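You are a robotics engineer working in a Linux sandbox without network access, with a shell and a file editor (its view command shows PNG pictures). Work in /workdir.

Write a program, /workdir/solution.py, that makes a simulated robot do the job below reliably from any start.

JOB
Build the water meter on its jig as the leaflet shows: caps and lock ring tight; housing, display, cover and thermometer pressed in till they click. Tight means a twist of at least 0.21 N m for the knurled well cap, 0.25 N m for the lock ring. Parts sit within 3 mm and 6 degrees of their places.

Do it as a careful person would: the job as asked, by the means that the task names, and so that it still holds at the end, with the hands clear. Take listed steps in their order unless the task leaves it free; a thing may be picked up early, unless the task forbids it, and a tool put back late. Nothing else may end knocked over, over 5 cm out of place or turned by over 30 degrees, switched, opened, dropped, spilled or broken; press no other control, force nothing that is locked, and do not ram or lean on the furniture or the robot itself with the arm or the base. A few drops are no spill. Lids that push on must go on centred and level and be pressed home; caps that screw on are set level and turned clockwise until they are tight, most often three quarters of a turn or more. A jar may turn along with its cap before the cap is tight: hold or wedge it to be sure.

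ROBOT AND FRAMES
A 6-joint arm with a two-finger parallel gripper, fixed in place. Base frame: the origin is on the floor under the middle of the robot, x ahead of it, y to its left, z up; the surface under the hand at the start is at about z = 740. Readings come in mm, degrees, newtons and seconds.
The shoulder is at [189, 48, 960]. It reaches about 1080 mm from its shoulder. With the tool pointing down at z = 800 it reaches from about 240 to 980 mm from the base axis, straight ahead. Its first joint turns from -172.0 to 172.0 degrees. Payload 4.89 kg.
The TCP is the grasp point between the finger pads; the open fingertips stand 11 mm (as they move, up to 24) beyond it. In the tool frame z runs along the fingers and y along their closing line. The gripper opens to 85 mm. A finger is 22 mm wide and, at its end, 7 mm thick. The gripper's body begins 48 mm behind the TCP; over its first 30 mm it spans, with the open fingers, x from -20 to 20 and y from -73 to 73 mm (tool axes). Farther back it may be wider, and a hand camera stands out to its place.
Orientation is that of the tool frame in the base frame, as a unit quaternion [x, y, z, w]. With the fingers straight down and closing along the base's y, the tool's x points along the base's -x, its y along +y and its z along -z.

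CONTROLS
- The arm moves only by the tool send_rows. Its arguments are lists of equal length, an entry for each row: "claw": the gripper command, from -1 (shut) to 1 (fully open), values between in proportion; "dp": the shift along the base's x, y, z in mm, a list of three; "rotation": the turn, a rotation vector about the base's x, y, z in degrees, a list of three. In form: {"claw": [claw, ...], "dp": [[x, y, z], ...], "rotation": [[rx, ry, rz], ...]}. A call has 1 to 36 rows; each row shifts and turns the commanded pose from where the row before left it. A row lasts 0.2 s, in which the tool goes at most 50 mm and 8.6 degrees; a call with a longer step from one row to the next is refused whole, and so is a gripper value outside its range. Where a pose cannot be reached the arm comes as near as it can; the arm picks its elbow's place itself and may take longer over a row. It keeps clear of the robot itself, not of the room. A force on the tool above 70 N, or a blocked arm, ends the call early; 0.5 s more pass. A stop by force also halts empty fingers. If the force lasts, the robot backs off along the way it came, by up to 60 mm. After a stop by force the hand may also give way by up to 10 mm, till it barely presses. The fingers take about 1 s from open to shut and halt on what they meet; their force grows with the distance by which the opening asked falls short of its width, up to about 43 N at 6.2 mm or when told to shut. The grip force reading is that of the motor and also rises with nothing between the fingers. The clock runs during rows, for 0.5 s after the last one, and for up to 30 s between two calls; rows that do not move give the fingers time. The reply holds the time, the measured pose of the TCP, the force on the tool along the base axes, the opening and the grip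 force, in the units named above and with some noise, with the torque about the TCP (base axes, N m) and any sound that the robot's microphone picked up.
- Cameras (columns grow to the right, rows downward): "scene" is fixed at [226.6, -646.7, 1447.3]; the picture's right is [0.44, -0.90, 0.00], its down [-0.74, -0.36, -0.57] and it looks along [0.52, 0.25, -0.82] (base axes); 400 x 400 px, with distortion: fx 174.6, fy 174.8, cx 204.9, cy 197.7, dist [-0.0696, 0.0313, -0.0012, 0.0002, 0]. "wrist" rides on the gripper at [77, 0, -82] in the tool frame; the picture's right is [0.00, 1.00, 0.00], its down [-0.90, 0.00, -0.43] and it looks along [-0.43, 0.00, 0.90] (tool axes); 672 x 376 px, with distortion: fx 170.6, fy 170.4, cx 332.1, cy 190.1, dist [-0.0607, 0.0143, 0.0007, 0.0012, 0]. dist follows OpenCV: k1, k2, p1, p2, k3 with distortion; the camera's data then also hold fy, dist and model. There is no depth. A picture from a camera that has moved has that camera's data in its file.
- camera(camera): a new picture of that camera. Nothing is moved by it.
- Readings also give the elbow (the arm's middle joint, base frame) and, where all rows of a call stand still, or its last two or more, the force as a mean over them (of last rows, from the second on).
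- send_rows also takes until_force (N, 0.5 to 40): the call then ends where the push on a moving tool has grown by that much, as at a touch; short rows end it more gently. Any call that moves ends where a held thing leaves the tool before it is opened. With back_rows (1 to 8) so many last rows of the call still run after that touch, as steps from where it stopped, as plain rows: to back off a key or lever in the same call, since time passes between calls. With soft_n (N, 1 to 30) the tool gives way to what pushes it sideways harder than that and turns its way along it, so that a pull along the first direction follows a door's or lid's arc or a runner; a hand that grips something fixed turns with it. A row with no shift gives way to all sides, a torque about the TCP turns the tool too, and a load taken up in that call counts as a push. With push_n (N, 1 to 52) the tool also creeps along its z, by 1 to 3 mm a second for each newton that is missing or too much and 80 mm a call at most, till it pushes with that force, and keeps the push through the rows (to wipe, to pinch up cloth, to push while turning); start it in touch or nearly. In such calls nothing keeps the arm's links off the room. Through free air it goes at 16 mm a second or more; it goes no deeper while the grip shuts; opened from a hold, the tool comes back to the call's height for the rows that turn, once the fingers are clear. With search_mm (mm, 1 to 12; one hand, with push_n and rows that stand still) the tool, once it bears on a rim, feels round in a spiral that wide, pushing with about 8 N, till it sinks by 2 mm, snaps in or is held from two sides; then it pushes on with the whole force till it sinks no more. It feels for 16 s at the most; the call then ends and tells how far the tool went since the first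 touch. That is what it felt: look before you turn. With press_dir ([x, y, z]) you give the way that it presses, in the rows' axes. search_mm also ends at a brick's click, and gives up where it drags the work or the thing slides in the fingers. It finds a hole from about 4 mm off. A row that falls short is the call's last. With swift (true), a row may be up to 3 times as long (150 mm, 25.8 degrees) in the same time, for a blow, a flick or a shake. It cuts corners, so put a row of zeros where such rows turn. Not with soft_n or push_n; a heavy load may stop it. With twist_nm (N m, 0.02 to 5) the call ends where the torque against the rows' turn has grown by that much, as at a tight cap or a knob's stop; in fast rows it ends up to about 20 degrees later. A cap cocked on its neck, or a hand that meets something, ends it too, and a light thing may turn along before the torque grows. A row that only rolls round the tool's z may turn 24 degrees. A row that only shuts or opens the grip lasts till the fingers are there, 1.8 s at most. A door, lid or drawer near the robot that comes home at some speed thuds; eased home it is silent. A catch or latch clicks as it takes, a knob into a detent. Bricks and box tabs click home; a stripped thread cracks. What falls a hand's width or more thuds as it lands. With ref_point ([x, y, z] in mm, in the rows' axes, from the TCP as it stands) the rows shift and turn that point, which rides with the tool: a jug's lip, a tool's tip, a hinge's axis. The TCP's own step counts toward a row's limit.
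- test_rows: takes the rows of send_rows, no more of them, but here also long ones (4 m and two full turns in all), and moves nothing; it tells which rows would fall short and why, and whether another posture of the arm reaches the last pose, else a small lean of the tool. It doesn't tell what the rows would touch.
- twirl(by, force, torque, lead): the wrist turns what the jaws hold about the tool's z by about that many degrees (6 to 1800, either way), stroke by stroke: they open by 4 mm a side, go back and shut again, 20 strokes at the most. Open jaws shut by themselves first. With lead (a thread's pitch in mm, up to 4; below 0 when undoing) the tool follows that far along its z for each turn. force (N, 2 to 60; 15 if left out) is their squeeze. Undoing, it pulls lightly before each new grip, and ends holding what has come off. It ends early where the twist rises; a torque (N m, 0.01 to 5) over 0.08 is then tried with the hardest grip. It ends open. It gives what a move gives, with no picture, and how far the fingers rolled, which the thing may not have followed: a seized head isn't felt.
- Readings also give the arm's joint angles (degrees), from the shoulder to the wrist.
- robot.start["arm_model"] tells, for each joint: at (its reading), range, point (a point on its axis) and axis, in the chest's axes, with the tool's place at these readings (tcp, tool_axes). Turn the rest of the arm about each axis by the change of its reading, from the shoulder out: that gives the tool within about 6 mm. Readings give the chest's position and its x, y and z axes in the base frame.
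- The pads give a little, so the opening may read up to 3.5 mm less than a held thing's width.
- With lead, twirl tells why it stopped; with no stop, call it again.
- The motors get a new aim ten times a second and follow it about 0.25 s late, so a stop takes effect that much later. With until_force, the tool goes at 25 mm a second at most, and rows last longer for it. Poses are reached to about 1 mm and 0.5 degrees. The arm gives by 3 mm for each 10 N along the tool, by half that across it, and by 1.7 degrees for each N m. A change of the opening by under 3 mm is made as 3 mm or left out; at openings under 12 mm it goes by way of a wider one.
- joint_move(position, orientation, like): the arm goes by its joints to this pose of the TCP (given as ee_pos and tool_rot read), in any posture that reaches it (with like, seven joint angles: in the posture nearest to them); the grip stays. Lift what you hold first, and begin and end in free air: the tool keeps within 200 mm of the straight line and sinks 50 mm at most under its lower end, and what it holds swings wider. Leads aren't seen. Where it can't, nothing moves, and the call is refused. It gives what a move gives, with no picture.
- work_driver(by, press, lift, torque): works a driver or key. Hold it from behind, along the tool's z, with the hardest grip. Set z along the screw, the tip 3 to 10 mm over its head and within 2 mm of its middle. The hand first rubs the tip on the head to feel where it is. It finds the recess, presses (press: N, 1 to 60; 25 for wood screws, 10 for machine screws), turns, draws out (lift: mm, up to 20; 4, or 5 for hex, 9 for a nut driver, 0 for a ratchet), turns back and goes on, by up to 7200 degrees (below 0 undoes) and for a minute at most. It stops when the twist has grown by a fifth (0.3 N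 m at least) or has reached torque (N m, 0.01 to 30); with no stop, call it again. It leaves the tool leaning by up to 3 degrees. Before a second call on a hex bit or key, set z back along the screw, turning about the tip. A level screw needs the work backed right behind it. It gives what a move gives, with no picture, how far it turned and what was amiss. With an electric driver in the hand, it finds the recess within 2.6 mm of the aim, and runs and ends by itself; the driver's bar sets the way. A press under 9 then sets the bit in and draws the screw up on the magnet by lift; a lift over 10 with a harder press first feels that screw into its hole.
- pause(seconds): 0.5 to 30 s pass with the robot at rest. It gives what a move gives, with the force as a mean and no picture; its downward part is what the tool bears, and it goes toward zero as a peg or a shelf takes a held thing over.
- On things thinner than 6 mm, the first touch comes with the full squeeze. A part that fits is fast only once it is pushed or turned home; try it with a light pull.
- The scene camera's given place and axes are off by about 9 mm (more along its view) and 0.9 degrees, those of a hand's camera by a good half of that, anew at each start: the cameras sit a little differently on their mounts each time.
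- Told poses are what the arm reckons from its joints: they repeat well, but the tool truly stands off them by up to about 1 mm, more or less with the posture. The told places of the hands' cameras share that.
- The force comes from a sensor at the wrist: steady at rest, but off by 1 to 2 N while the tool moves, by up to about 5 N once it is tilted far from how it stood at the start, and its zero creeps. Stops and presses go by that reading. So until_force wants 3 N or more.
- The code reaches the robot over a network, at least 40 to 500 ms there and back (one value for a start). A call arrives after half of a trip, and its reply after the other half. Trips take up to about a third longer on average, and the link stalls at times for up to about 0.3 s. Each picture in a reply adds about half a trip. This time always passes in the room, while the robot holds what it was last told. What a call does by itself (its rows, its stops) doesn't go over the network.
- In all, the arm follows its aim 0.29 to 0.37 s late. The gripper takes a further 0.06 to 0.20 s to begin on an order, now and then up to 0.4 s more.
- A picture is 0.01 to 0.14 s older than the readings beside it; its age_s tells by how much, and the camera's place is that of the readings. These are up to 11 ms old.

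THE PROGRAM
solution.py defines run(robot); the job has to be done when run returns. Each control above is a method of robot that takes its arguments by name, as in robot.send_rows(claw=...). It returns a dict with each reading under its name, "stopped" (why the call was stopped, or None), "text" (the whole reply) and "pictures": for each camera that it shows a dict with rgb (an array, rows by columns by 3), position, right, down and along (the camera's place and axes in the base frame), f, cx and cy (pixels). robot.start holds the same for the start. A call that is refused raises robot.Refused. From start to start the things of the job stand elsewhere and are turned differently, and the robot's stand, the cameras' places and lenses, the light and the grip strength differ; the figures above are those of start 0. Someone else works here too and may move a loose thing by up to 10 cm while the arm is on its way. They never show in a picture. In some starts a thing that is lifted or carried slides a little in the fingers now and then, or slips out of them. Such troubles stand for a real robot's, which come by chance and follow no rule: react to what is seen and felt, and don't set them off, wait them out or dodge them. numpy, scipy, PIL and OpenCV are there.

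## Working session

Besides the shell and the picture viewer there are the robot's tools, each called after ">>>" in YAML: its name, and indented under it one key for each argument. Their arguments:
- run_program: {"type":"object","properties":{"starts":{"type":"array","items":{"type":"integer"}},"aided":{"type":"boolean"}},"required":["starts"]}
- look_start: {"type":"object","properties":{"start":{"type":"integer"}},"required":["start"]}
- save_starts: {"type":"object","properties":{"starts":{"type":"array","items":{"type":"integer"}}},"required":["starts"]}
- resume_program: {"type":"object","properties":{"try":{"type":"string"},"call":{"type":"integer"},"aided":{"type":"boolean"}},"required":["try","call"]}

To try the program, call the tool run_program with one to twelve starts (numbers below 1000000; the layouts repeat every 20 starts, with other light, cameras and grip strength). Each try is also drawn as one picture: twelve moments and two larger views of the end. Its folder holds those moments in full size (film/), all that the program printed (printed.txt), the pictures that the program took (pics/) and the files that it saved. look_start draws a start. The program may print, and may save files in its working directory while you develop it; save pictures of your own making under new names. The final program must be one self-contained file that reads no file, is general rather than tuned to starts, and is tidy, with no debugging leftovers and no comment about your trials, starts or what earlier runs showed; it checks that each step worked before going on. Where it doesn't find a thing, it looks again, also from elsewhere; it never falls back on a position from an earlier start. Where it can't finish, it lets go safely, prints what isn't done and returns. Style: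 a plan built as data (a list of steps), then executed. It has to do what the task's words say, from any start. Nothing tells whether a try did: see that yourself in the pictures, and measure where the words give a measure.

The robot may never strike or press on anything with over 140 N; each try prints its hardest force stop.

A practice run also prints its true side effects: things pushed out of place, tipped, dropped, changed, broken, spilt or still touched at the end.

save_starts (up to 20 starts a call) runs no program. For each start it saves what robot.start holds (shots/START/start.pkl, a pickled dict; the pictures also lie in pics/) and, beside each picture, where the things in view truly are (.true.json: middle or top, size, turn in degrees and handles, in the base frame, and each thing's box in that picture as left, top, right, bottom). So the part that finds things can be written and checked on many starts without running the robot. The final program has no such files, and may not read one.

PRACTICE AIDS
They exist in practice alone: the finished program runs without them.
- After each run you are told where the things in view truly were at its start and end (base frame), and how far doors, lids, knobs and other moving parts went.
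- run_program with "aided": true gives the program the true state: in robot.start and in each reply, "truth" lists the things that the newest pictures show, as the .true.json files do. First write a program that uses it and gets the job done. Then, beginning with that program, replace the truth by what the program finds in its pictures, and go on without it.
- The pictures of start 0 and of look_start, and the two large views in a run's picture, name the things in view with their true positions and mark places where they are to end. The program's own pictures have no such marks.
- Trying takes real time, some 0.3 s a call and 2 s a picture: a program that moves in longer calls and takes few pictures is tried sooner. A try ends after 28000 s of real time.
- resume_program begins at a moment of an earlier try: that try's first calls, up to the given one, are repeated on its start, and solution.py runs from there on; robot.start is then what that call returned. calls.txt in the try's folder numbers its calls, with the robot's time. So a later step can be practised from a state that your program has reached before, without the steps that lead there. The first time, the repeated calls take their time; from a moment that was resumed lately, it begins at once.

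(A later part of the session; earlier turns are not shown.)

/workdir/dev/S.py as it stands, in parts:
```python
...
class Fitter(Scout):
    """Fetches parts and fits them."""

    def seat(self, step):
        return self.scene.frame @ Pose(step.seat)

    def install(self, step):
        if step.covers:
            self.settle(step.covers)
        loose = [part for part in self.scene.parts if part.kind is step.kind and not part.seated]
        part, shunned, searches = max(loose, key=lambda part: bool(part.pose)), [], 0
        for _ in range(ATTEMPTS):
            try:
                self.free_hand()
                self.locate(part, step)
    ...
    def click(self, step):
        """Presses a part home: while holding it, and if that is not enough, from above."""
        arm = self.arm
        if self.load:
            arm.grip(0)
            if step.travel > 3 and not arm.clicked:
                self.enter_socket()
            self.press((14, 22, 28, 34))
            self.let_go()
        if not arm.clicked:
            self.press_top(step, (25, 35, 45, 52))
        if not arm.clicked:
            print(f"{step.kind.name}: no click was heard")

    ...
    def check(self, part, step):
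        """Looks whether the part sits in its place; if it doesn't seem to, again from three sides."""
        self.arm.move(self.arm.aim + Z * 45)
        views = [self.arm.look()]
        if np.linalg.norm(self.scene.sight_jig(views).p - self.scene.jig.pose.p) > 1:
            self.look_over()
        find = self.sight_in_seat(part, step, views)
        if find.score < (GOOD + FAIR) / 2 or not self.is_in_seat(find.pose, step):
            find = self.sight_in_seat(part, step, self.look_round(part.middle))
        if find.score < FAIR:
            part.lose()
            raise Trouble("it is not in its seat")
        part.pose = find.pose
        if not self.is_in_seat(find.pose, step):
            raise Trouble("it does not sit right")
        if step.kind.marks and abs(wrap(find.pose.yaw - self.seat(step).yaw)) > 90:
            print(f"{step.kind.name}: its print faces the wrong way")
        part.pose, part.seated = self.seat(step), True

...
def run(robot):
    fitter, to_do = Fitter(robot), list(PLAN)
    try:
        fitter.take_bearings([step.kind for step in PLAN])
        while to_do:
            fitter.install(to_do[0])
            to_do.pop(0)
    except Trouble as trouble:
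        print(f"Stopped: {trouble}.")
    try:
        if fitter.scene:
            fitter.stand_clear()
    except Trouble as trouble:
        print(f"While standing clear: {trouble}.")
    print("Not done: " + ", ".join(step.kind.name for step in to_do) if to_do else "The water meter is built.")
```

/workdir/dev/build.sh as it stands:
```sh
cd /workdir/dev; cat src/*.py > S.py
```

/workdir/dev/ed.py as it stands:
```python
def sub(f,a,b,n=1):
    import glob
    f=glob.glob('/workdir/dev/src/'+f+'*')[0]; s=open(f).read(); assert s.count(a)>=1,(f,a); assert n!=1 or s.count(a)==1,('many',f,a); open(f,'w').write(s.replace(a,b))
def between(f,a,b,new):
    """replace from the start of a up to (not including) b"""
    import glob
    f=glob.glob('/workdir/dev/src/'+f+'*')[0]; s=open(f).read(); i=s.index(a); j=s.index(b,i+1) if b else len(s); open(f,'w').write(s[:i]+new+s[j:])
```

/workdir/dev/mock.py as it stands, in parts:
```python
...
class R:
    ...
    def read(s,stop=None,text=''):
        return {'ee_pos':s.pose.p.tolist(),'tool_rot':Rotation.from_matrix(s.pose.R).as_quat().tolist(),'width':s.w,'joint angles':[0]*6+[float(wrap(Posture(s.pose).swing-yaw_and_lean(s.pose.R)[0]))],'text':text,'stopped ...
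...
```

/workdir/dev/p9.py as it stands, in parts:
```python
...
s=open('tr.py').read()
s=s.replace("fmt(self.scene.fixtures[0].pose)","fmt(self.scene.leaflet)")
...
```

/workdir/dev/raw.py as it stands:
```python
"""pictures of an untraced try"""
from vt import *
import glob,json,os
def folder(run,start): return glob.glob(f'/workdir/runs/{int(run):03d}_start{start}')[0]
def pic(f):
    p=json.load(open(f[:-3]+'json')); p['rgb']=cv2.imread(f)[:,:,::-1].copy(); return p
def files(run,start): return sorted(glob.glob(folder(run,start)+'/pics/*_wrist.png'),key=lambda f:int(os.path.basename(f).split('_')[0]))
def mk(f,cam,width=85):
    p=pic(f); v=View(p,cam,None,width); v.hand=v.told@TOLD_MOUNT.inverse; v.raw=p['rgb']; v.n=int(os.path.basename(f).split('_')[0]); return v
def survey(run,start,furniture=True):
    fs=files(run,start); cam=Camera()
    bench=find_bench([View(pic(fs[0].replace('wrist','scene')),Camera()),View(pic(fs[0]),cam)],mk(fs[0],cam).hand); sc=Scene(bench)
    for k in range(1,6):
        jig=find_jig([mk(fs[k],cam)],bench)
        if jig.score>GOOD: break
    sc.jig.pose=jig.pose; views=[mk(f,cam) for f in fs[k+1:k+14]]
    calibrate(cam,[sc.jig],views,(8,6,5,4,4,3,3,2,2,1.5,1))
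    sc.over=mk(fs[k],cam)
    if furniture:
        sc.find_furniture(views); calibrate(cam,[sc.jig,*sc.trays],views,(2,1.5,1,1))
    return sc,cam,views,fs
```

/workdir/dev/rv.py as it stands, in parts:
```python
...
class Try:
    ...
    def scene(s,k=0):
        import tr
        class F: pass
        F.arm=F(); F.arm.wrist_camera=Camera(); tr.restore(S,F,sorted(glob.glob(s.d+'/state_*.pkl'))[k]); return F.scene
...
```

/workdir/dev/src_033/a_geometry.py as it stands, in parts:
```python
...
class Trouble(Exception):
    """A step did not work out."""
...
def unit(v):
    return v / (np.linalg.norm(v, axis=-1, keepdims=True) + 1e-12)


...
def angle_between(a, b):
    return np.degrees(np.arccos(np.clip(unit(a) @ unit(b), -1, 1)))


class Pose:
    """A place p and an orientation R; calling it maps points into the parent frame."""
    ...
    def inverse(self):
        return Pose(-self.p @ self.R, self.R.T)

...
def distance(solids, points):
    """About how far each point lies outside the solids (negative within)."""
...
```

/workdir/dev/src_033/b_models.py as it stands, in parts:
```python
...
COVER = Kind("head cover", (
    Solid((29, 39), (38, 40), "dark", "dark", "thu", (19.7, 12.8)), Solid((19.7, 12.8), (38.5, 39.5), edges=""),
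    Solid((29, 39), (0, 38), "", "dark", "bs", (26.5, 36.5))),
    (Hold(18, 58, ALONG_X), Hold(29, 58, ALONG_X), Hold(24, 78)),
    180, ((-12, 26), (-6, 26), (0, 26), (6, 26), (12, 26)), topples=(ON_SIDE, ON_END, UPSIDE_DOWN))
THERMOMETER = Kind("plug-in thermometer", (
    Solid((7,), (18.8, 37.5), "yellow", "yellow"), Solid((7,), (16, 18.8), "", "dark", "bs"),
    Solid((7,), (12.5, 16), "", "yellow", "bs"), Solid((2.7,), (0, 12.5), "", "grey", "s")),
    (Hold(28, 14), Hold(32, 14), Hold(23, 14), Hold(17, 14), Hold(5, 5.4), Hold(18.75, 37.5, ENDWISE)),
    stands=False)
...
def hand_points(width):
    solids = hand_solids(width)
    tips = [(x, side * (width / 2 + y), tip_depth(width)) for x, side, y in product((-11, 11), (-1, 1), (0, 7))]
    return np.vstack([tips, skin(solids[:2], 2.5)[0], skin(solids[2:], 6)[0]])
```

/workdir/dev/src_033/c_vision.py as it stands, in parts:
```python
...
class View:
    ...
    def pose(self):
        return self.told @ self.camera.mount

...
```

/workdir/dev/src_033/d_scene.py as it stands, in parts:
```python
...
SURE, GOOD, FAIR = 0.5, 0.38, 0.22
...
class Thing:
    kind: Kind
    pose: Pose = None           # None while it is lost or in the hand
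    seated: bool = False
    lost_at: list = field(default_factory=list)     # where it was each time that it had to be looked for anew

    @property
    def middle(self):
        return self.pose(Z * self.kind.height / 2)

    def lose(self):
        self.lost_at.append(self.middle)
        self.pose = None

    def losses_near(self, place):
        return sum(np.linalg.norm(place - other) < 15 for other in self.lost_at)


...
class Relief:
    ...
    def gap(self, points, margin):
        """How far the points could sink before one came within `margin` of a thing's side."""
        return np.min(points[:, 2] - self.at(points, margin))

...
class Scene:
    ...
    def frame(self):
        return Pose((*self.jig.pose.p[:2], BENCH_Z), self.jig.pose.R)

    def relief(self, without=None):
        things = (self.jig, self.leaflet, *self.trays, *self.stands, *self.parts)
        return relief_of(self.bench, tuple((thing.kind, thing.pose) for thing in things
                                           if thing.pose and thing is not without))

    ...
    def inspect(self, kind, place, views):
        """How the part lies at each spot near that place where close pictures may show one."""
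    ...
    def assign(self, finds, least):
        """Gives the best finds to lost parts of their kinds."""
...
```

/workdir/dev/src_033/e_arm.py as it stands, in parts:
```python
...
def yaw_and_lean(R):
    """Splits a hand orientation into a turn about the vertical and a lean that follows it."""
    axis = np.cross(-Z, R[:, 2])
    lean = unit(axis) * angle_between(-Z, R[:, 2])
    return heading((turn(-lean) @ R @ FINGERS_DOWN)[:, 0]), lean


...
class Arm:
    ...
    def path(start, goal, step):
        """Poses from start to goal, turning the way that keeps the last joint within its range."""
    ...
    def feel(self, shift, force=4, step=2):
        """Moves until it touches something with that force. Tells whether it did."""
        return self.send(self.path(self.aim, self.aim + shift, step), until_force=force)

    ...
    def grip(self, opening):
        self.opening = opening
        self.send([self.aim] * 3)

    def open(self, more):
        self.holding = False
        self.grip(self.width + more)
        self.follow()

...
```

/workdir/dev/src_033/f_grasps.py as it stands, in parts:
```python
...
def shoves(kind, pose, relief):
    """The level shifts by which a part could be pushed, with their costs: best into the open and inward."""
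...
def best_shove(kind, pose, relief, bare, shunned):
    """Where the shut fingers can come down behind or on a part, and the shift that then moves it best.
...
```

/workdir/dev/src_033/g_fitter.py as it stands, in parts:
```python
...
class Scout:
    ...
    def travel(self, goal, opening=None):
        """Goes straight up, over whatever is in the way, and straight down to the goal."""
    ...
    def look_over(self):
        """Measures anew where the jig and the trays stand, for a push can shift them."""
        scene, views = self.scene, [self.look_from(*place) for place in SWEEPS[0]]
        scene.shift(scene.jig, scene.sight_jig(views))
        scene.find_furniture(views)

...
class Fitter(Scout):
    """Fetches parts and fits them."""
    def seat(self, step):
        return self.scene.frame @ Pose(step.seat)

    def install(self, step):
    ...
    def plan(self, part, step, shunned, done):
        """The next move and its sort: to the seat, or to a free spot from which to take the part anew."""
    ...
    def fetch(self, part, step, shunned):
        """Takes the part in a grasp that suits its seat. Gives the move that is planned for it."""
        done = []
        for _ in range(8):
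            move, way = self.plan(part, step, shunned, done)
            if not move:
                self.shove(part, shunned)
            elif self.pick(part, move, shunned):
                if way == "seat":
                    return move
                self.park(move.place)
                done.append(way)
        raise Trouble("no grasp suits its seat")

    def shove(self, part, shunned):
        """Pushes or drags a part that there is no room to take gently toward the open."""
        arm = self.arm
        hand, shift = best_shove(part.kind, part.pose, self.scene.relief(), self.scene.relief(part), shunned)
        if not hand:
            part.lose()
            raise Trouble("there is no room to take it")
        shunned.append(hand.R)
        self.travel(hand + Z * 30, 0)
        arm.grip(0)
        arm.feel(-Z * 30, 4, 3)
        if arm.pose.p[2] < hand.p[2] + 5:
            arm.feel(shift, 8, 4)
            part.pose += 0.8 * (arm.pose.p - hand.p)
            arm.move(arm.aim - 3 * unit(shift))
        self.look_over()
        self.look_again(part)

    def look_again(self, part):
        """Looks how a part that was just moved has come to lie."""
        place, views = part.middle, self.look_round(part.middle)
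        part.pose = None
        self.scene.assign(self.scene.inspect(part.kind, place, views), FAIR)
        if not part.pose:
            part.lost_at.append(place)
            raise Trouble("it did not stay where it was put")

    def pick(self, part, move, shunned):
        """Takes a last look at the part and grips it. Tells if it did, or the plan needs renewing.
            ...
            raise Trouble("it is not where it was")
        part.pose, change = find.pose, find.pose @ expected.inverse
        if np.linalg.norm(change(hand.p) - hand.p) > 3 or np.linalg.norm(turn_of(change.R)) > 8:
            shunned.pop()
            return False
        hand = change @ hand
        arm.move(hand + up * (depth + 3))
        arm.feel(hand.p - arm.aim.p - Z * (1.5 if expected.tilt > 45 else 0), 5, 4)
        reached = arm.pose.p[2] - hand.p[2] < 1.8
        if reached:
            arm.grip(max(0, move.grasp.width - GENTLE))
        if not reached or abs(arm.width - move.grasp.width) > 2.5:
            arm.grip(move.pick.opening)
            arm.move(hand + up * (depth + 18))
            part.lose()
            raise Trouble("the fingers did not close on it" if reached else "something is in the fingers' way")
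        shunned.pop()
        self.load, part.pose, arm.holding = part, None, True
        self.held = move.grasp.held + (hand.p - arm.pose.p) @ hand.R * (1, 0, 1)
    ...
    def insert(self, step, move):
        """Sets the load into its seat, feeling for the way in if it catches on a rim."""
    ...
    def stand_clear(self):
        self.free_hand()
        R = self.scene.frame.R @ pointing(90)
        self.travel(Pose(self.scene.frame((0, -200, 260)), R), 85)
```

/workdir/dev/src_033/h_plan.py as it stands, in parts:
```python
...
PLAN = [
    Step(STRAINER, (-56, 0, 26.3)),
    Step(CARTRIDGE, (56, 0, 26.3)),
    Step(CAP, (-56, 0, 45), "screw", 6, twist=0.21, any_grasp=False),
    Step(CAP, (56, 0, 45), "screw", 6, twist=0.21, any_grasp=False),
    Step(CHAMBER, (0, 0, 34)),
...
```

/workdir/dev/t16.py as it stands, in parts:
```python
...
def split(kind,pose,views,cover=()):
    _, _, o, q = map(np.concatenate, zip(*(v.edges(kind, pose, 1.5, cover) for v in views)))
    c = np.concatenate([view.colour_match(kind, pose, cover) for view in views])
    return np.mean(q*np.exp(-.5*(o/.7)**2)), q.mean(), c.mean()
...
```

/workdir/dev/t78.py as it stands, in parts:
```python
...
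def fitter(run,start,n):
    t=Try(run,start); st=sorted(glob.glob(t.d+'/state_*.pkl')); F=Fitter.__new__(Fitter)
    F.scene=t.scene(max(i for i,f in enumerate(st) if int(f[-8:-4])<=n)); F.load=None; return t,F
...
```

View /workdir/runs/033_start336/film.png

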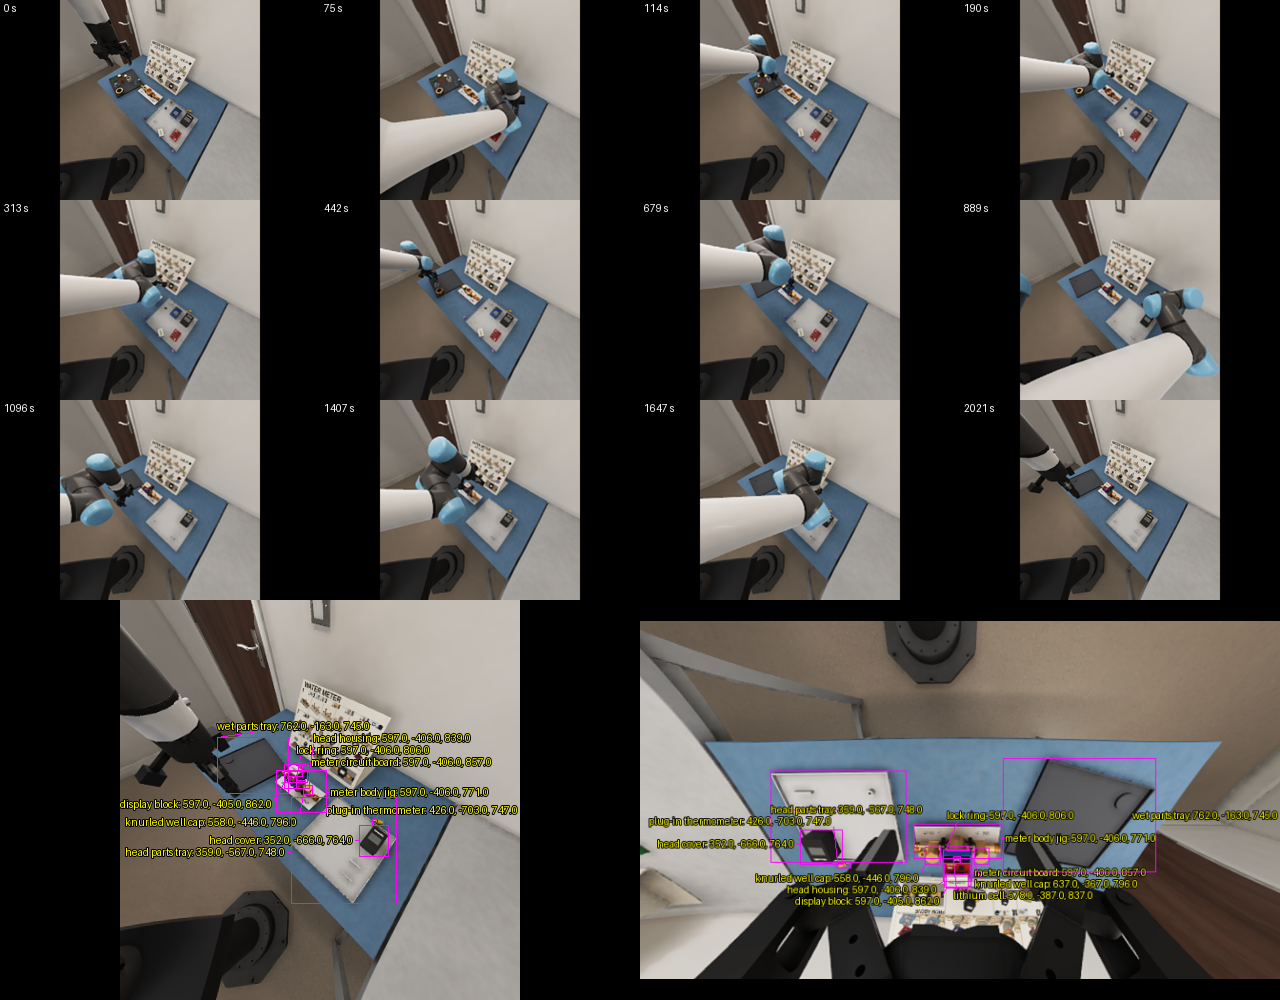

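```bash
cd /workdir/dev; python3 t71.py 33 336 40:332:89:7:90 42:332:89:7:90 45:332:89:7:90 438:332:89:7:90 445:332:89:7:90 447:332:89:7:90 449:332:89:7:90 454:332:89:7:90 574:332:89:7:90 672:332:89:7:90; cat src/f_grasps.py; sed -n 165,193p src/b_models.py
```

```text
# ---------------------------------------------------------------- choosing grasps

BITE = 4                    # how far the fingertips reach past the spot that they hold
SHALLOW_BITE = 1            # where there is no room for more
PAD_SPOTS = ((0, 0), (7, 2.3), (-7, 2.3))       # how far aside on the pads that spot may lie, with the cost
STEEPEST = 70               # the hand's greatest lean
# Room round the fingers, the most first: (opening beyond the part's width, margin outside, cost).
LEEWAYS = ((14, 6, 0), (10, 4, 1), (7, 2, 3), (5, 1, 7), (2.5, 1, 16))
# The costs of setting a part down once more on its way, of doing so in the same way again, and of a shallow grasp.
DETOURS = {"seat": 0, "standing": 7, "lying": 12, "aside": 45}
REPEAT_COST, SHALLOW_COST = 25, 12


class Grasp(NamedTuple):
    cost: float
    held: Pose              # the part in the tool frame
    width: float


class Stance(NamedTuple):
    """A pose of the hand round a part, with the opening that there is room for."""
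    cost: float = np.inf
    hand: Pose = None
    opening: float = 0


class Move(NamedTuple):
    cost: float = np.inf
    grasp: Grasp = None
    pick: Stance = None
    place: Stance = None


@lru_cache(maxsize=None)
def grasps(kind, shallow, straight):
    """The ways of holding a part, the best first; with `straight`, only those along its axis."""
    result = []
    for rank, hold in enumerate(kind.holds):
        bite = max(SHALLOW_BITE, hold.level - kind.height + 3) if shallow else BITE
        leans = (0,) if straight else range(-165, 181, 15)
        spots, yaws = PAD_SPOTS[:1] if straight else PAD_SPOTS, (0, 180) if kind.marks else (0,)
        for lean, (aside, penalty), yaw in product((0,) if hold.turn == ENDWISE else leans, spots, yaws):
            pad = Pose((aside, 0, tip_depth(hold.width) - bite))
            hand = Pose(Z * hold.level, turn(hold.turn) @ pointing(yaw, lean)) @ pad.inverse
            if distance(kind.solids, hand(hand_points(hold.width + 3))).min() > 0.3:
                result.append(Grasp(2 * rank + penalty + abs(lean) / 20, hand.inverse, hold.width))
    return sorted(result, key=lambda grasp: grasp.cost)


def twins(kind, pose):
    """The poses that put a part in the same place, as far as it matters."""
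    if not kind.period:
        axis = pose.R[:, 2]
        level = unit(np.cross(Z, axis) + 1e-6 * np.cross(axis, X))
        pose = Pose(pose.p, np.c_[np.cross(level, axis), level, axis])
    return [pose @ Pose(yaw=yaw) for yaw in range(0, 360, 360 if kind.marks else kind.period or 15)]


def awkwardness(hand, relief):
    """What a pose of the hand costs for its leans and its turn; infinite if the arm can't take it."""
    lean, slope = angle_between(hand.R[:, 2], -Z), abs(hand.R[2, 1])
    if lean > STEEPEST or slope > 0.45:
        return np.inf
    posture, lifted = Posture(hand), Posture(hand + 90 * Z)
    if not (REACH[0] < posture.stretch < REACH[1] and lifted.stretch < REACH[1] + 8 and posture.roll < 155):
        return np.inf
    if relief.by_wall(hand.p, *posture.joints) or relief.gap(posture.joints, 50) < 55:
        return np.inf
    return (lean / 25) ** 2 + 10 * slope + (posture.roll / 110) ** 2


def disfavour(hand, shunned):
    """The cost of turning the hand much as it was turned in tries that failed."""
    return sum(8 for R in shunned if np.linalg.norm(turn_of(hand.R @ R.T)) < 40)


def best_stance(grasp, poses, relief, limit=np.inf, shunned=()):
    """The best stance, if one costs less than `limit`, for holding a part in one of the poses."""
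    hands = [pose @ grasp.held.inverse for pose in poses]
    costs = [awkwardness(hand, relief) + disfavour(hand, shunned) for hand in hands]
    best = Stance()
    for index, (more, margin, penalty) in product(np.argsort(costs), LEEWAYS):
        if costs[index] + penalty < min(best.cost, limit):
            opening = min(85, grasp.width + more)
            if all(relief.gap(hands[index](hand_points(width)), margin) > 0.6 for width in (opening, grasp.width)):
                best = Stance(costs[index] + penalty, hands[index], opening)
    return best


def best_move(options, starts, goals, relief, limit, shunned):
    """The cheapest of the grasps that has room both at one of the starts and at one of the goals."""
    best = Move(limit)
    for grasp in options:
        if grasp.cost < best.cost:
            pick = best_stance(grasp, starts, relief, best.cost - grasp.cost, shunned)
            if pick.hand:
                place = best_stance(grasp, goals, relief, best.cost - grasp.cost - pick.cost)
                if place.hand:
                    best = Move(grasp.cost + pick.cost + place.cost, grasp, pick, place)
    return best


def shoves(kind, pose, relief):
    """The level shifts by which a part could be pushed, with their costs: best into the open and inward."""
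    core, inward = pose(kind.core), unit(relief.frame(Y * -150) - pose.p)
    core = core[core[:, 2] <= np.median(core[:, 2])]
    for way, length in product(COMPASS, (40, 20)):
        grazing = max(np.mean(relief.at(core + way * s, 0) > core[:, 2]) for s in range(10, length + 1, 10))
        crowding = sum(relief.at(core + way * length, margin).mean() - BENCH_Z for margin in (9, 20))
        if grazing < 0.15:
            yield way * length, 30 * grazing + crowding / 8 - length / 10 * (1 + 2 * way @ inward)


def best_shove(kind, pose, relief, bare, shunned):
    """Where the shut fingers can come down behind or on a part, and the shift that then moves it best.

    `relief` holds the part and `bare` does not. Both are None if the part is boxed in.
    """
    core, middle, fingers = pose(kind.core), pose(Z * kind.height / 2), hand_points(0)
    crown = core[np.argmax(core[:, 2] - np.linalg.norm(core - middle, axis=1) / 10)] - Z * 2
    upright, leaning = product((0,), (X,), range(0, 360, 30)), product((20, 40, 55), COMPASS, range(0, 360, 45))
    hands = []
    for angle, way, yaw in (*upright, *leaning):
        hand = Pose(R=turn(angle * way) @ pointing(yaw))
        tips = hand(fingers)
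        hands.append(hand - tips[tips[:, 2] < tips[:, 2].min() + 0.5].mean(0))
    hands = [(awkwardness(hand + middle, relief) + disfavour(hand, shunned), hand) for hand in hands]
    best, least = (None, None), np.inf
    for shift, cost in sorted(shoves(kind, pose, bare), key=lambda shove: shove[1]):
        way = unit(shift)
        rear = np.r_[(middle + way * np.min((core - middle) @ way))[:2], core[:, 2].min() + 1]
        spots = [((back + 2 * abs(aside)) / 5, rear - back * way + aside * np.cross(Z, way), relief)
                 for back, aside in product((12, 16, 22), (0, -5, 5))]
        for (extra, spot, round_it), (awkward, hand) in product([*spots, (8, crown, bare)], hands):
            if cost + extra + awkward < least and round_it.gap(hand(fingers) + spot, 1) > 0.6 and all(
                    bare.gap(hand(fingers) + spot + share * shift, 1) > 0.6 for share in (0.25, 0.5, 0.75, 1)):
                best, least = (hand + spot, shift), cost + extra + awkward
    return best


def parking_poses(kind, pose, frame, relief):
    """Poses on the free bench in front of the jig: standing, lying along the pipe, or just as in `pose`."""
    spots = level_grid(frame @ Pose((0, -140, 0)), (80, 50), 10).reshape(-1, 3)
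    crowding = sum(relief.at(spots, margin) - BENCH_Z for margin in (20, 35, 50, 65))
    spot = Pose(spots[np.argmin(crowding + np.linalg.norm(spots - spots.mean(0), axis=1) / 20)], frame.R)
    yaws = range(-90, 91, 30) if kind.marks else range(0, 360, 15)
    standing = [spot @ Pose(yaw=yaw) for yaw in yaws if kind.stands]
    rests = [kind.resting(sign * np.array(topple)) for topple in kind.topples if max(topple) < 120
             for sign in ((1, -1) if kind.marks else (1,))]
    lying = [twin for rest, yaw in product(rests, (-20, 0, 20, 160, 180, 200))
             for twin in twins(kind, spot @ Pose(yaw=yaw - heading(rest.R[:, 2])) @ rest)]
    aside = [twin for yaw in range(0, 360, 45)
             for twin in twins(kind, spot @ Pose(yaw=yaw) @ kind.resting(turn_of(pose.R)))]
    return {"standing": standing, "lying": lying, "aside": aside}
THERMOMETER = Kind("plug-in thermometer", (
    Solid((7,), (18.8, 37.5), "yellow", "yellow"), Solid((7,), (16, 18.8), "", "dark", "bs"),
    Solid((7,), (12.5, 16), "", "yellow", "bs"), Solid((2.7,), (0, 12.5), "", "grey", "s")),
    (Hold(28, 14), Hold(32, 14), Hold(23, 14), Hold(17, 14), Hold(5, 5.4), Hold(18.75, 37.5, ENDWISE)),
    stands=False)


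def tip_depth(width):
    """How far the fingertips stand beyond the TCP; the linkage swings them out as they shut."""
    return 24.5 - 57 + np.sqrt(57 ** 2 - (width / 2 - 5.5) ** 2)


def hand_solids(width):
    """The gripper and its camera in the tool frame, whose z runs along the fingers."""
    tip, gap = tip_depth(width), width / 2
    return (*both(Solid((11, 3.5), (tip - 38, tip), at=(0, gap + 3.5))),
            *both(Solid((11, 7), (tip - 38, tip - 17), at=(0, gap + 7))),
            *both(Solid((19, 15), (tip - 75, tip - 38), at=(0, gap + 14))),
            Solid((20, gap + 31), (-80, -48)),
            Solid((47,), (-230, -70)),
            Solid((25, 50), (-112, -68), at=(77, 0)))


@lru_cache(maxsize=None)
def hand_points(width):
    solids = hand_solids(width)
    tips = [(x, side * (width / 2 + y), tip_depth(width)) for x, side, y in product((-11, 11), (-1, 1), (0, 7))]
    return np.vstack([tips, skin(solids[:2], 2.5)[0], skin(solids[2:], 6)[0]])
```

View /workdir/dev/a.png

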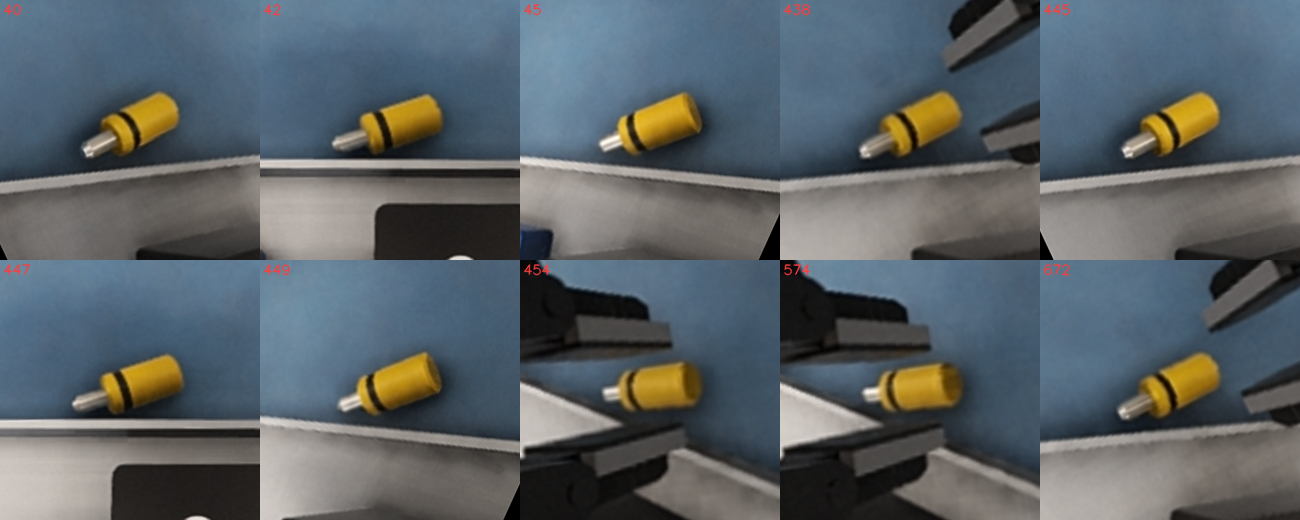

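```bash
cd /workdir/dev; grep -n "TRAY" -A6 src/b_models.py | head -40; cat > t91.py <<'E'
from raw import *
class R:
    start={'ee_pos':[400,-400,1000],'tool_rot':[0,1,0,0],'width':85,'joint angles':[0]*7,'text':''}
sc,cam,views,fs=survey(33,336); F={int(os.path.basename(f).split('_')[0]):f for f in fs}
T=Fitter(R); T.scene=sc
sc.parts=[Thing(s.kind,T.seat(s),True) for s in PLAN[:-2]]+[Thing(COVER,Pose((352,-666,744),yaw=-135)),Thing(THERMOMETER)]
part=sc.parts[-1]
vs=[mk(F[n],cam) for n in (445,447,449)]
sc.assign(sc.inspect(THERMOMETER,sc.frame((332,89,7)),vs),GOOD)
if __name__=='__main__':
  print(part.middle,sc.frame.inverse(part.middle),part.pose.tilt)
  tray=sc.trays[0]; print('tray',sc.frame.inverse(tray.pose.p))
  sh=[]
  for i in range(6):
    move,way=T.plan(part,PLAN[-2],sh,[])
    if not move: print('none'); break
    h=move.pick.hand; pts=h(hand_points(move.pick.opening)); rel=sc.relief(part)
    print(way,round(move.cost,1),'open',move.pick.opening,'hand',sc.frame.inverse(h.p).round(1),'yaw,lean',yaw_and_lean(h.R)[0].round(),angle_between(h.R[:,2],-Z).round(),'gaps',[round(rel.gap(pts,m),1) for m in (0,1,2,3,4,6)],'dist tray',distance(tray.kind.solids,tray.pose.inverse(pts)).min().round(1))
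    print('   tips',sc.frame.inverse(pts[:8]).round(1).tolist())
    sh.append(h.R)
E
python3 t91.py; grep -n "" ../runs/033_start336/calls.txt | sed -n 385,425p | awk '{printf "%s %s %s | ", $1,$2,substr($4,1,1)}'
```

```text
102:WHITE_TRAY = Kind("head parts tray", (
103-    Solid((135, 130), (0, 11), edges="th", hole=(132, 127)),
104-    Solid((132, 127), (0, 4), "light", edges="")), period=180)
105:DARK_TRAY = Kind("wet parts tray", (
106-    Solid((135, 130), (0, 11), edges="th", hole=(132, 127)),
107-    Solid((132, 127), (0, 4), "dark", edges="")), period=180)
108-HOLDER = Kind("thermometer holder", (Solid((7,), (0, 13), "grey", "grey", hole=(3.5,)),), topples=())
109-LEAFLET = Kind("leaflet", (Solid((217, 150), (-3, 0), "light", edges="t", at=(0, 150)),), period=360)
110-LEAFLET_LEAN = 63
111-
[ 426.28 -702.08  747.  ] [330.09  89.     7.  ] 90.00000000068222
tray [282.13 -54.78   0.  ]
lying 16.3 open 19 hand [348.9  96.5  27.5] yaw,lean -113.0 0.0 gaps [np.float64(3.1), np.float64(3.1), np.float64(-7.3), np.float64(-7.9), np.float64(-7.9), np.float64(-7.9)] dist tray 1.9
   tips [[362.6, 91.8, 3.1], [365.2, 85.3, 3.1], [355.6, 109.5, 3.1], [353.0, 116.0, 3.1], [342.2, 83.6, 3.1], [344.8, 77.1, 3.1], [335.1, 101.3, 3.1], [332.5, 107.8, 3.1]]
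lying 17.8 open 19 hand [348.9  96.5  27.5] yaw,lean 67.0 0.0 gaps [np.float64(3.1), np.float64(3.1), np.float64(-7.3), np.float64(-7.9), np.float64(-7.9), np.float64(-7.9)] dist tray 1.9
   tips [[335.1, 101.3, 3.1], [332.5, 107.8, 3.1], [342.2, 83.6, 3.1], [344.8, 77.1, 3.1], [355.6, 109.5, 3.1], [353.0, 116.0, 3.1], [362.6, 91.8, 3.1], [365.2, 85.3, 3.1]]
lying 24.3 open 19 hand [348.9  96.5  27.5] yaw,lean -113.0 0.0 gaps [np.float64(3.1), np.float64(3.1), np.float64(-7.3), np.float64(-7.9), np.float64(-7.9), np.float64(-7.9)] dist tray 1.9
   tips [[362.6, 91.8, 3.1], [365.2, 85.3, 3.1], [355.6, 109.5, 3.1], [353.0, 116.0, 3.1], [342.2, 83.6, 3.1], [344.8, 77.1, 3.1], [335.1, 101.3, 3.1], [332.5, 107.8, 3.1]]
lying 25.8 open 19 hand [348.9  96.5  27.5] yaw,lean 67.0 0.0 gaps [np.float64(3.1), np.float64(3.1), np.float64(-7.3), np.float64(-7.9), np.float64(-7.9), np.float64(-7.9)] dist tray 1.9
   tips [[335.1, 101.3, 3.1], [332.5, 107.8, 3.1], [342.2, 83.6, 3.1], [344.8, 77.1, 3.1], [355.6, 109.5, 3.1], [353.0, 116.0, 3.1], [362.6, 91.8, 3.1], [365.2, 85.3, 3.1]]
lying 32.3 open 19 hand [348.9  96.5  27.5] yaw,lean -113.0 0.0 gaps [np.float64(3.1), np.float64(3.1), np.float64(-7.3), np.float64(-7.9), np.float64(-7.9), np.float64(-7.9)] dist tray 1.9
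   tips [[362.6, 91.8, 3.1], [365.2, 85.3, 3.1], [355.6, 109.5, 3.1], [353.0, 116.0, 3.1], [342.2, 83.6, 3.1], [344.8, 77.1, 3.1], [335.1, 101.3, 3.1], [332.5, 107.8, 3.1]]
lying 33.8 open 19 hand [348.9  96.5  27.5] yaw,lean 67.0 0.0 gaps [np.float64(3.1), np.float64(3.1), np.float64(-7.3), np.float64(-7.9), np.float64(-7.9), np.float64(-7.9)] dist tray 1.9
   tips [[335.1, 101.3, 3.1], [332.5, 107.8, 3.1], [342.2, 83.6, 3.1], [344.8, 77.1, 3.1], [355.6, 109.5, 3.1], [353.0, 116.0, 3.1], [362.6, 91.8, 3.1], [365.2, 85.3, 3.1]]
385:385 845.5 s | 386:386 847.0 s | 387:387 847.2 c | 388:388 855.6 s | 389:389 856.9 s | 390:390 857.1 c | 391:391 858.7 s | 392:392 860.5 s | 393:393 862.0 s | 394:394 863.3 s | 395:395 864.6 s | 396:396 866.7 s | 397:397 867.0 c | 398:398 871.0 s | 399:399 871.2 c | 400:400 875.2 s | 401:401 875.4 c | 402:402 889.0 s | 403:403 891.9 s | 404:404 893.2 s | 405:405 893.4 c | 406:406 895.0 s | 407:407 896.7 s | 408:408 898.2 s | 409:409 899.5 s | 410:410 900.9 s | 411:411 907.4 s | 412:412 907.6 c | 413:413 911.7 s | 414:414 911.9 c | 415:415 915.9 s | 416:416 916.1 c | 417:417 927.9 s | 418:418 928.1 c | 419:419 932.2 s | 420:420 932.4 c | 421:421 936.4 s | 422:422 936.6 c | 423:423 952.0 s | 424:424 957.5 s | 425:425 958.9 s | 
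```

```bash
cd /workdir/dev; python3 - <<'E'
from ed import *
sub('d_','''    lost_at: list = field(default_factory=list)     # where it was each time that it had to be looked for anew
''','''    lost_at: list = field(default_factory=list)     # where it was each time that it had to be looked for anew
    balks: int = 0              # how often the fingers were stopped short of it since it was last moved
''')
between('g_','''            if not move:
                self.shove(part, shunned)''','''                if way == "seat":''','''            if (not move or part.balks > 1) and self.shove(part, shunned):
                self.look_over()
                self.look_again(part)
            elif not move:
                part.lose()
                raise Trouble("there is no room to take it")
            elif self.pick(part, move, shunned):
''')
between('g_','''    def shove(self''','''    def look_again''','''    def shove(self, part, shunned):
        """Pushes or drags a part that there is no room to take gently toward the open. Tells whether it tried."""
        arm = self.arm
        hand, shift = best_shove(part.kind, part.pose, self.scene.relief(), self.scene.relief(part), shunned)
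        if not hand:
            return False
        shunned.append(hand.R)
        self.travel(hand + Z * 30, 0)
        arm.grip(0)
        arm.feel(-Z * 30, 4, 3)
        if arm.pose.p[2] < hand.p[2] + 5:
            arm.feel(shift, 8, 4)
            part.pose, part.balks = part.pose + 0.8 * (arm.pose.p - hand.p), 0
            arm.move(arm.aim - 3 * unit(shift))
        return True

''')
sub('g_','''        reached = arm.pose.p[2] - hand.p[2] < 1.8
''','''        reached = arm.pose.p[2] - hand.p[2] < 1.8
        part.balks = 0 if reached else part.balks + 1
''')
E
sh build.sh; cat > t92.py <<'E'
from t91 import *
print('shoves',[(sc.frame.R.T@s).round().tolist()+[round(c,1)] for s,c in sorted(shoves(part.kind,part.pose,sc.relief(part)),key=lambda x:x[1])][:8])
h,s=best_shove(part.kind,part.pose,sc.relief(),sc.relief(part),[])
print(sc.frame.inverse(h.p).round(1),yaw_and_lean(h.R)[0],angle_between(h.R[:,2],-Z),(sc.frame.R.T@s).round(1), 'tip',sc.frame.inverse(h(Z*24)).round(1),'leaflet',sc.frame.inverse(sc.leaflet.pose.p))
pts=h(hand_points(0)); print([round(sc.relief(part).gap(pts,m),1) for m in (0,1,2,3,4,6)])
E
python3 t92.py; grep -h -B1 -A12 "^ *pick" ../runs/02[0-4]_start*/trace.txt | grep -o "\]->\|lean[0-9]* yaw-*[0-9]* +[0-9.]*\]->\|in the fingers' way" | awk '/\+/{split($3,a,"]"); k=a[1]; n[k]++} /way/{b[k]++} END{for(k in n) print k,n[k],b[k]+0}'
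```

```text
shoves [[-39.0, 10.0, -0.0, np.float64(-9.6)], [-28.0, 28.0, -0.0, np.float64(-6.4)], [-19.0, 5.0, -0.0, np.float64(-4.0)], [-19.0, -5.0, -0.0, np.float64(-3.7)], [-14.0, 14.0, -0.0, np.float64(-3.2)], [-10.0, 39.0, -0.0, np.float64(-2.3)], [-5.0, 19.0, -0.0, np.float64(-1.1)], [5.0, 19.0, -0.0, np.float64(0.7)]]
[362.5  83.9  29.8] -45.00000000000002 20.00000000031485 [-38.6  10.3  -0. ] tip [364.6  91.8   7.2] leaflet [-42.03 146.06  -0.  ]
[np.float64(2.8), np.float64(2.8), np.float64(2.8), np.float64(0.8), np.float64(-1.6), np.float64(-7.6)]
+10 47 1
+2 4 1
+14 662 1
+5 13 0
+7 18 0
```

```bash
cd /workdir/dev; cat > ../solution.py <<'E'
import sys,os; sys.path.insert(0,"/workdir/dev")
from t91 import *
def run(robot):
    class R:
        start=robot.start; Refused=robot.Refused
        camera=staticmethod(robot.camera)
        @staticmethod
        def send_rows(**k):
            r=robot.send_rows(**k)
            if len(k)>3: print(len(k['dp']),'rows',list(k)[3],np.round(sc.frame.inverse(r['ee_pos']),1),np.round(r['ft_force'],1),r['width'],(r['stopped'] or '')[:18],r['text'].partition('heard')[2][:10])
            return r
    F=Fitter(R); F.scene=sc; F.arm.wrist_camera=cam
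    pl=F.plan
    def p(part,*a):
        m,w=pl(part,*a); print('plan',sc.frame.inverse(part.middle).round(1),w,m and (round(m.cost,1),m.pick.opening)); return m,w
    F.plan=p
    F.install(PLAN[-2]); F.install(PLAN[-1]); F.stand_clear()
E
```

```text
(no output)
```

>>> resume_program:
  try: "033_start336"
  call: 387

```text
start 336: the program ran to its end; ended at 1106 s after 115 calls; force stops 0; side effects: none; picture: runs/034_start336/film.png
truly, at the start (base frame, mm): mesh strainer middle [744.0, -306.0, 763.0], turned 145.0 degrees; non-return cartridge middle [717.0, -276.0, 763.0], turned -166.0 degrees; measuring chamber middle [776.0, -202.0, 763.0], turned -105.0 degrees; impeller middle [761.0, -135.0, 771.0], turned -176.0 degrees; drive magnet middle [458.0, -530.0, 748.0], turned 176.0 degrees; bowl seal middle [795.0, -45.0, 752.0], turned -148.0 degrees; sealing bell middle [718.0, -92.0, 759.0], turned -148.0 degrees; shield ring middle [501.0, -578.0, 750.0], turned 170.0 degrees; lithium cell middle [392.0, -371.0, 753.0], turned -8.0 degrees; lithium cell middle [179.0, -549.0, 753.0], turned 62.0 degrees; meter circuit board middle [264.0, -578.0, 759.0], turned -135.0 degrees; knurled well cap middle [826.0, -158.0, 755.0], turned -145.0 degrees; knurled well cap middle [833.0, -94.0, 755.0], turned 70.0 degrees; lock ring middle [641.0, -139.0, 756.0], turned -148.0 degrees; head housing middle [416.0, -603.0, 763.0], turned -135.0 degrees; display block middle [286.0, -484.0, 752.0], turned 13.0 degrees
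truly, at the end (base frame, mm): knurled well cap middle [558.0, -446.0, 796.0], turned 89.0 degrees; knurled well cap middle [637.0, -367.0, 796.0], turned 75.0 degrees; lock ring middle [597.0, -406.0, 806.0], turned 161.0 degrees; head housing middle [597.0, -406.0, 839.0], turned -135.0 degrees; display block middle [597.0, -406.0, 862.0], turned -135.0 degrees; head cover middle [597.0, -406.0, 856.0], turned -135.0 degrees; plug-in thermometer middle [540.0, -463.0, 803.0], turned 140.0 degrees; meter body jig middle [597.0, -406.0, 771.0], turned -135.0 degrees; head parts tray middle [359.0, -567.0, 748.0], turned -135.0 degrees; wet parts tray middle [762.0, -163.0, 745.0], turned -148.0 degrees
plan [330.1  89.    7. ] lying (np.float64(16.3), 19)
4 rows until_force [349.1  96.5  29.2] [ 0.  -0.5  1.1] 18.7 stopped in row 4:  
plug-in thermometer: something is in the fingers' way
plan [330.1  89.2   7. ] lying (np.float64(17.8), 19)
4 rows until_force [348.5  96.   29.4] [-0.1 -0.2  0.8] 19.2 stopped in row 4:  
plug-in thermometer: something is in the fingers' way
plan [329.9  89.1   7. ] lying (np.float64(24.3), 19)
10 rows until_force [362.1  83.9  30.1] [-0.4 -1.   1.6] 0.0  
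10 rows until_force [323.7  94.   30. ] [-2.2 -1.9  3.9] 0.0  
plan [299.3 100.8   7. ] seat (np.float64(24.3), 24)
5 rows until_force [315.8 106.1  26.3] [-0.1  0.5 -1. ] 23.5  
13 rows until_force [99.3 -9.6 81. ] [ 1.1 -2.2  2.1] 13.7 stopped in row 13: 
8 rows push_n [99.3 -9.4 80.4] [ 0.4  0.8 15.4] 13.7  
8 rows push_n [98.8 -9.4 79.2] [ 0.9  3.3 23.1] 13.7  : snap
8 rows push_n [98.5 -9.3 79.5] [ 1.4 -1.3  3.1] 13.7  
11 rows until_force [  0.1   0.2 155. ] [ 0.1 -0.2  1. ] 21.6 stopped in row 11: 
8 rows push_n [  0.2   0.6 154.8] [-2.3  1.9 14.8] 22.1  
8 rows push_n [  0.2   0.4 155. ] [-0.2 -0.1  2.6] 21.6  
plan [357.2  11.9  24. ] seat (np.float64(2.1), 72)
4 rows until_force [357.2  11.5  48.5] [-1.  -0.4 -0.4] 72.5  
17 rows until_force [ -0.4   0.7 142.2] [-0.6 -0.9 -0.1] 58.1 stopped in row 17: 
8 rows push_n [ -0.3   1.  142. ] [-2.7 -0.5 14.3] 58.1  
8 rows push_n [  0.1   0.7 141.2] [-4.2  3.3 21.8] 58.1  : snap
8 rows push_n [  0.    0.6 141.2] [-0.8 -0.6  0.6] 58.1
```

```bash
cd /workdir; cp dev/sol_033.py solution.py; cut -c1-150 runs/034_start336/printed.txt | head -24
```

```text
plan [330.1  89.    7. ] lying (np.float64(16.3), 19)
4 rows until_force [349.1  96.5  29.2] [ 0.  -0.5  1.1] 18.7 stopped in row 4:  
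plug-in thermometer: something is in the fingers' way
plan [330.1  89.2   7. ] lying (np.float64(17.8), 19)
4 rows until_force [348.5  96.   29.4] [-0.1 -0.2  0.8] 19.2 stopped in row 4:  
plug-in thermometer: something is in the fingers' way
plan [329.9  89.1   7. ] lying (np.float64(24.3), 19)
10 rows until_force [362.1  83.9  30.1] [-0.4 -1.   1.6] 0.0  
10 rows until_force [323.7  94.   30. ] [-2.2 -1.9  3.9] 0.0  
plan [299.3 100.8   7. ] seat (np.float64(24.3), 24)
5 rows until_force [315.8 106.1  26.3] [-0.1  0.5 -1. ] 23.5  
13 rows until_force [99.3 -9.6 81. ] [ 1.1 -2.2  2.1] 13.7 stopped in row 13: 
8 rows push_n [99.3 -9.4 80.4] [ 0.4  0.8 15.4] 13.7  
8 rows push_n [98.8 -9.4 79.2] [ 0.9  3.3 23.1] 13.7  : snap
8 rows push_n [98.5 -9.3 79.5] [ 1.4 -1.3  3.1] 13.7  
11 rows until_force [  0.1   0.2 155. ] [ 0.1 -0.2  1. ] 21.6 stopped in row 11: 
8 rows push_n [  0.2   0.6 154.8] [-2.3  1.9 14.8] 22.1  
8 rows push_n [  0.2   0.4 155. ] [-0.2 -0.1  2.6] 21.6  
plan [357.2  11.9  24. ] seat (np.float64(2.1), 72)
4 rows until_force [357.2  11.5  48.5] [-1.  -0.4 -0.4] 72.5  
17 rows until_force [ -0.4   0.7 142.2] [-0.6 -0.9 -0.1] 58.1 stopped in row 17: 
8 rows push_n [ -0.3   1.  142. ] [-2.7 -0.5 14.3] 58.1  
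8 rows push_n [  0.1   0.7 141.2] [-4.2  3.3 21.8] 58.1  : snap
8 rows push_n [  0.    0.6 141.2] [-0.8 -0.6  0.6] 58.1  
```

```bash
cd /workdir/dev; python3 - <<'E'
from ed import *
sub('g_','''    """Fetches parts and fits them."""
''','''    """Fetches parts and fits them."""

    def __init__(self, robot):
        super().__init__(robot)
        self.doubts = {}                    # what may be amiss with parts that sit in their places
''')
sub('g_','''            print(f"{step.kind.name}: no click was heard")''','''            self.doubts[step.kind.name] = "no click was heard"''')
sub('g_','''            print(f"{step.kind.name}: its print faces the wrong way")''','''            self.doubts[step.kind.name] = "its print seems to face the wrong way"''')
sub('h_','''    print("Not done: " + ", ".join(step.kind.name for step in to_do) if to_do else "The water meter is built.")''','''    for name, doubt in fitter.doubts.items():
        print(f"Not confirmed: {name}; {doubt}.")
    print("Not done: " + ", ".join(step.kind.name for step in to_do) if to_do else "All parts are fitted.")''')
E
sh build.sh; awk 'length>120' S.py; diff sol_033.py S.py | head -90; sed -i 's/^attempt(.shove.*//' mock2.py; sed -n 1,30p S.py; python3 - <<'E'
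import ast,re
s=open('/workdir/dev/S.py').read(); t=ast.parse(s)
names={n.name for n in ast.walk(t) if isinstance(n,(ast.FunctionDef,ast.ClassDef))}|{x.id for n in t.body if isinstance(n,ast.Assign) for y in n.targets for x in ast.walk(y) if isinstance(x,ast.Name)}|{(a.asname or a.name) for n in t.body if isinstance(n,(ast.Import,ast.ImportFrom)) for a in n.names}
print('unused',[n for n in names if len(re.findall(r'\b'+n+r'\b',s))<2])
E
grep -n "#" S.py | cut -c1-150
```

```text
709a710
>     balks: int = 0              # how often the fingers were stopped short of it since it was last moved
1542a1544,1547
>     def __init__(self, robot):
>         super().__init__(robot)
>         self.doubts = {}                    # what may be amiss with parts that sit in their places
> 
1620,1621c1625,1630
<             if not move:
<                 self.shove(part, shunned)
---
>             if (not move or part.balks > 1) and self.shove(part, shunned):
>                 self.look_over()
>                 self.look_again(part)
>             elif not move:
>                 part.lose()
>                 raise Trouble("there is no room to take it")
1630c1639
<         """Pushes or drags a part that there is no room to take gently toward the open."""
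---
>         """Pushes or drags a part that there is no room to take gently toward the open. Tells whether it tried."""
1634,1635c1643
<             part.lose()
<             raise Trouble("there is no room to take it")
---
>             return False
1642c1650
<             part.pose += 0.8 * (arm.pose.p - hand.p)
---
>             part.pose, part.balks = part.pose + 0.8 * (arm.pose.p - hand.p), 0
1644,1645c1652
<         self.look_over()
<         self.look_again(part)
---
>         return True
1677a1685
>         part.balks = 0 if reached else part.balks + 1
1804c1812
<             print(f"{step.kind.name}: no click was heard")
---
>             self.doubts[step.kind.name] = "no click was heard"
1853c1861
<             print(f"{step.kind.name}: its print faces the wrong way")
---
>             self.doubts[step.kind.name] = "its print seems to face the wrong way"
1901c1909,1911
<     print("Not done: " + ", ".join(step.kind.name for step in to_do) if to_do else "The water meter is built.")
---
>     for name, doubt in fitter.doubts.items():
>         print(f"Not confirmed: {name}; {doubt}.")
>     print("Not done: " + ", ".join(step.kind.name for step in to_do) if to_do else "All parts are fitted.")
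"""Builds the water meter on its jig, step by step as the leaflet shows.

Every thing is a model of a few cylinders and boxes. The models are fitted to the edges in
the wrist camera's pictures, which gives the camera's true mount, the place of each part, how
it lies in the fingers and whether it sits. Units are mm, degrees and newtons.
"""
from contextlib import suppress
from dataclasses import dataclass, field
from functools import cached_property, lru_cache
from itertools import islice, product
from typing import NamedTuple

import cv2
import numpy as np
from scipy.ndimage import maximum_filter
from scipy.spatial.transform import Rotation

X, Y, Z = np.eye(3)
COMPASS = np.array([(np.cos(a), np.sin(a), 0) for a in np.radians(range(0, 360, 30))])
BENCH_Z = 740.0
BENCH_HALF = (540, 320)
TALLEST = 62                # no loose part is taller
WORKING_DEPTH = 190         # the hand stays this far behind the bench's middle at most, clear of the wall


class Trouble(Exception):
    """A step did not work out."""


class OutOfReach(Trouble):
unused ['__add__', '__call__', '__sub__', '__matmul__', 'run']
22:TALLEST = 62                # no loose part is taller
23:WORKING_DEPTH = 190         # the hand stays this far behind the bench's middle at most, clear of the wall
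38:# ---------------------------------------------------------------- poses and shapes
236:# ---------------------------------------------------------------- the things
257:    holds: tuple = ()           # the best first
258:    period: int = 0             # turn after which its shape is the same; 0 for a round thing
259:    marks: tuple = ()           # spots on its top that its print leaves brighter than their opposites
260:    slots: float = 0            # the height of dark slots round its wall, if they alone tell its ends apart
261:    stand: Solid = None         # what its tray has for it to stand on
262:    topples: tuple = (ON_SIDE, UPSIDE_DOWN)     # turns into the other ways in which it can rest
263:    stands: bool = True         # whether it stays upright on its foot
429:# ---------------------------------------------------------------- pictures
431:# Colour names as ranges of hue (degrees), saturation and brightness.
569:        seen &= (paints != "steel") | (normals @ pose.R[2] > 0.5)       # steel flanks mirror the ground
578:# ---------------------------------------------------------------- fitting models
698:# ---------------------------------------------------------------- the scene
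700:# Matches that settle where a thing is from afar and from near, and that do if nothing is better.
707:    pose: Pose = None           # None while it is lost or in the hand
709:    lost_at: list = field(default_factory=list)     # where it was each time that it had to be looked for anew
710:    balks: int = 0              # how often the fingers were stopped short of it since it was last moved
728:    extent: int = 1             # how many edge points the score rests on
754:    BESIDE = 220                # furniture beyond the bench's ends may be that high
1110:# ---------------------------------------------------------------- the arm
1115:REACH = (190, 800)          # from the shoulder to the forearm's end
1207:            if "left the tool" in self.reading["stopped"]:      # a thing that the empty fingers only rested on
1237:# ---------------------------------------------------------------- choosing grasps
1239:BITE = 4                    # how far the fingertips reach past the spot that they hold
1240:SHALLOW_BITE = 1            # where there is no room for more
1241:PAD_SPOTS = ((0, 0), (7, 2.3), (-7, 2.3))       # how far aside on the pads that spot may lie, with the cost
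1242:STEEPEST = 70               # the hand's greatest lean
1243:# Room round the fingers, the most first: (opening beyond the part's width, margin outside, cost).
1245:# The costs of setting a part down once more on its way, of doing so in the same way again, and of a shallow grasp.
1252:    held: Pose              # the part in the tool frame
1393:# ---------------------------------------------------------------- looking about
1395:HEADROOM = 14               # kept under the hand and its load on the way
1397:# Places of the camera in the jig's frame, each with the hand's turn and tilt.
1414:        self.load = self.held = None        # the part in the hand, and its pose in the tool frame
1415:        self.leeway = 0                     # how much the fingers may open where they set it down
1521:# ---------------------------------------------------------------- fitting parts
1524:GENTLE = 4.5                # the jaws are asked for this much less than the part's width
1525:STROKE = 135                # the last joint turns this far to either side when screwing
1526:LEAD = 2 / 360              # the threads' advance per degree
1533:    seat: tuple                 # where the part's foot ends, in the jig's frame
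1534:    fastening: str = ""         # "screw", "click", or nothing for a part that is just set in
1535:    travel: float = 0           # how far the fastening takes it down from where it first rests
1536:    twist: float = 0            # N m at which it counts as tight
1537:    any_grasp: bool = True      # whether a leaning hand may fit it
1538:    covers: tuple = None        # an earlier step whose part this one shuts in
1546:        self.doubts = {}                    # what may be amiss with parts that sit in their places
1870:# ---------------------------------------------------------------- the job
```

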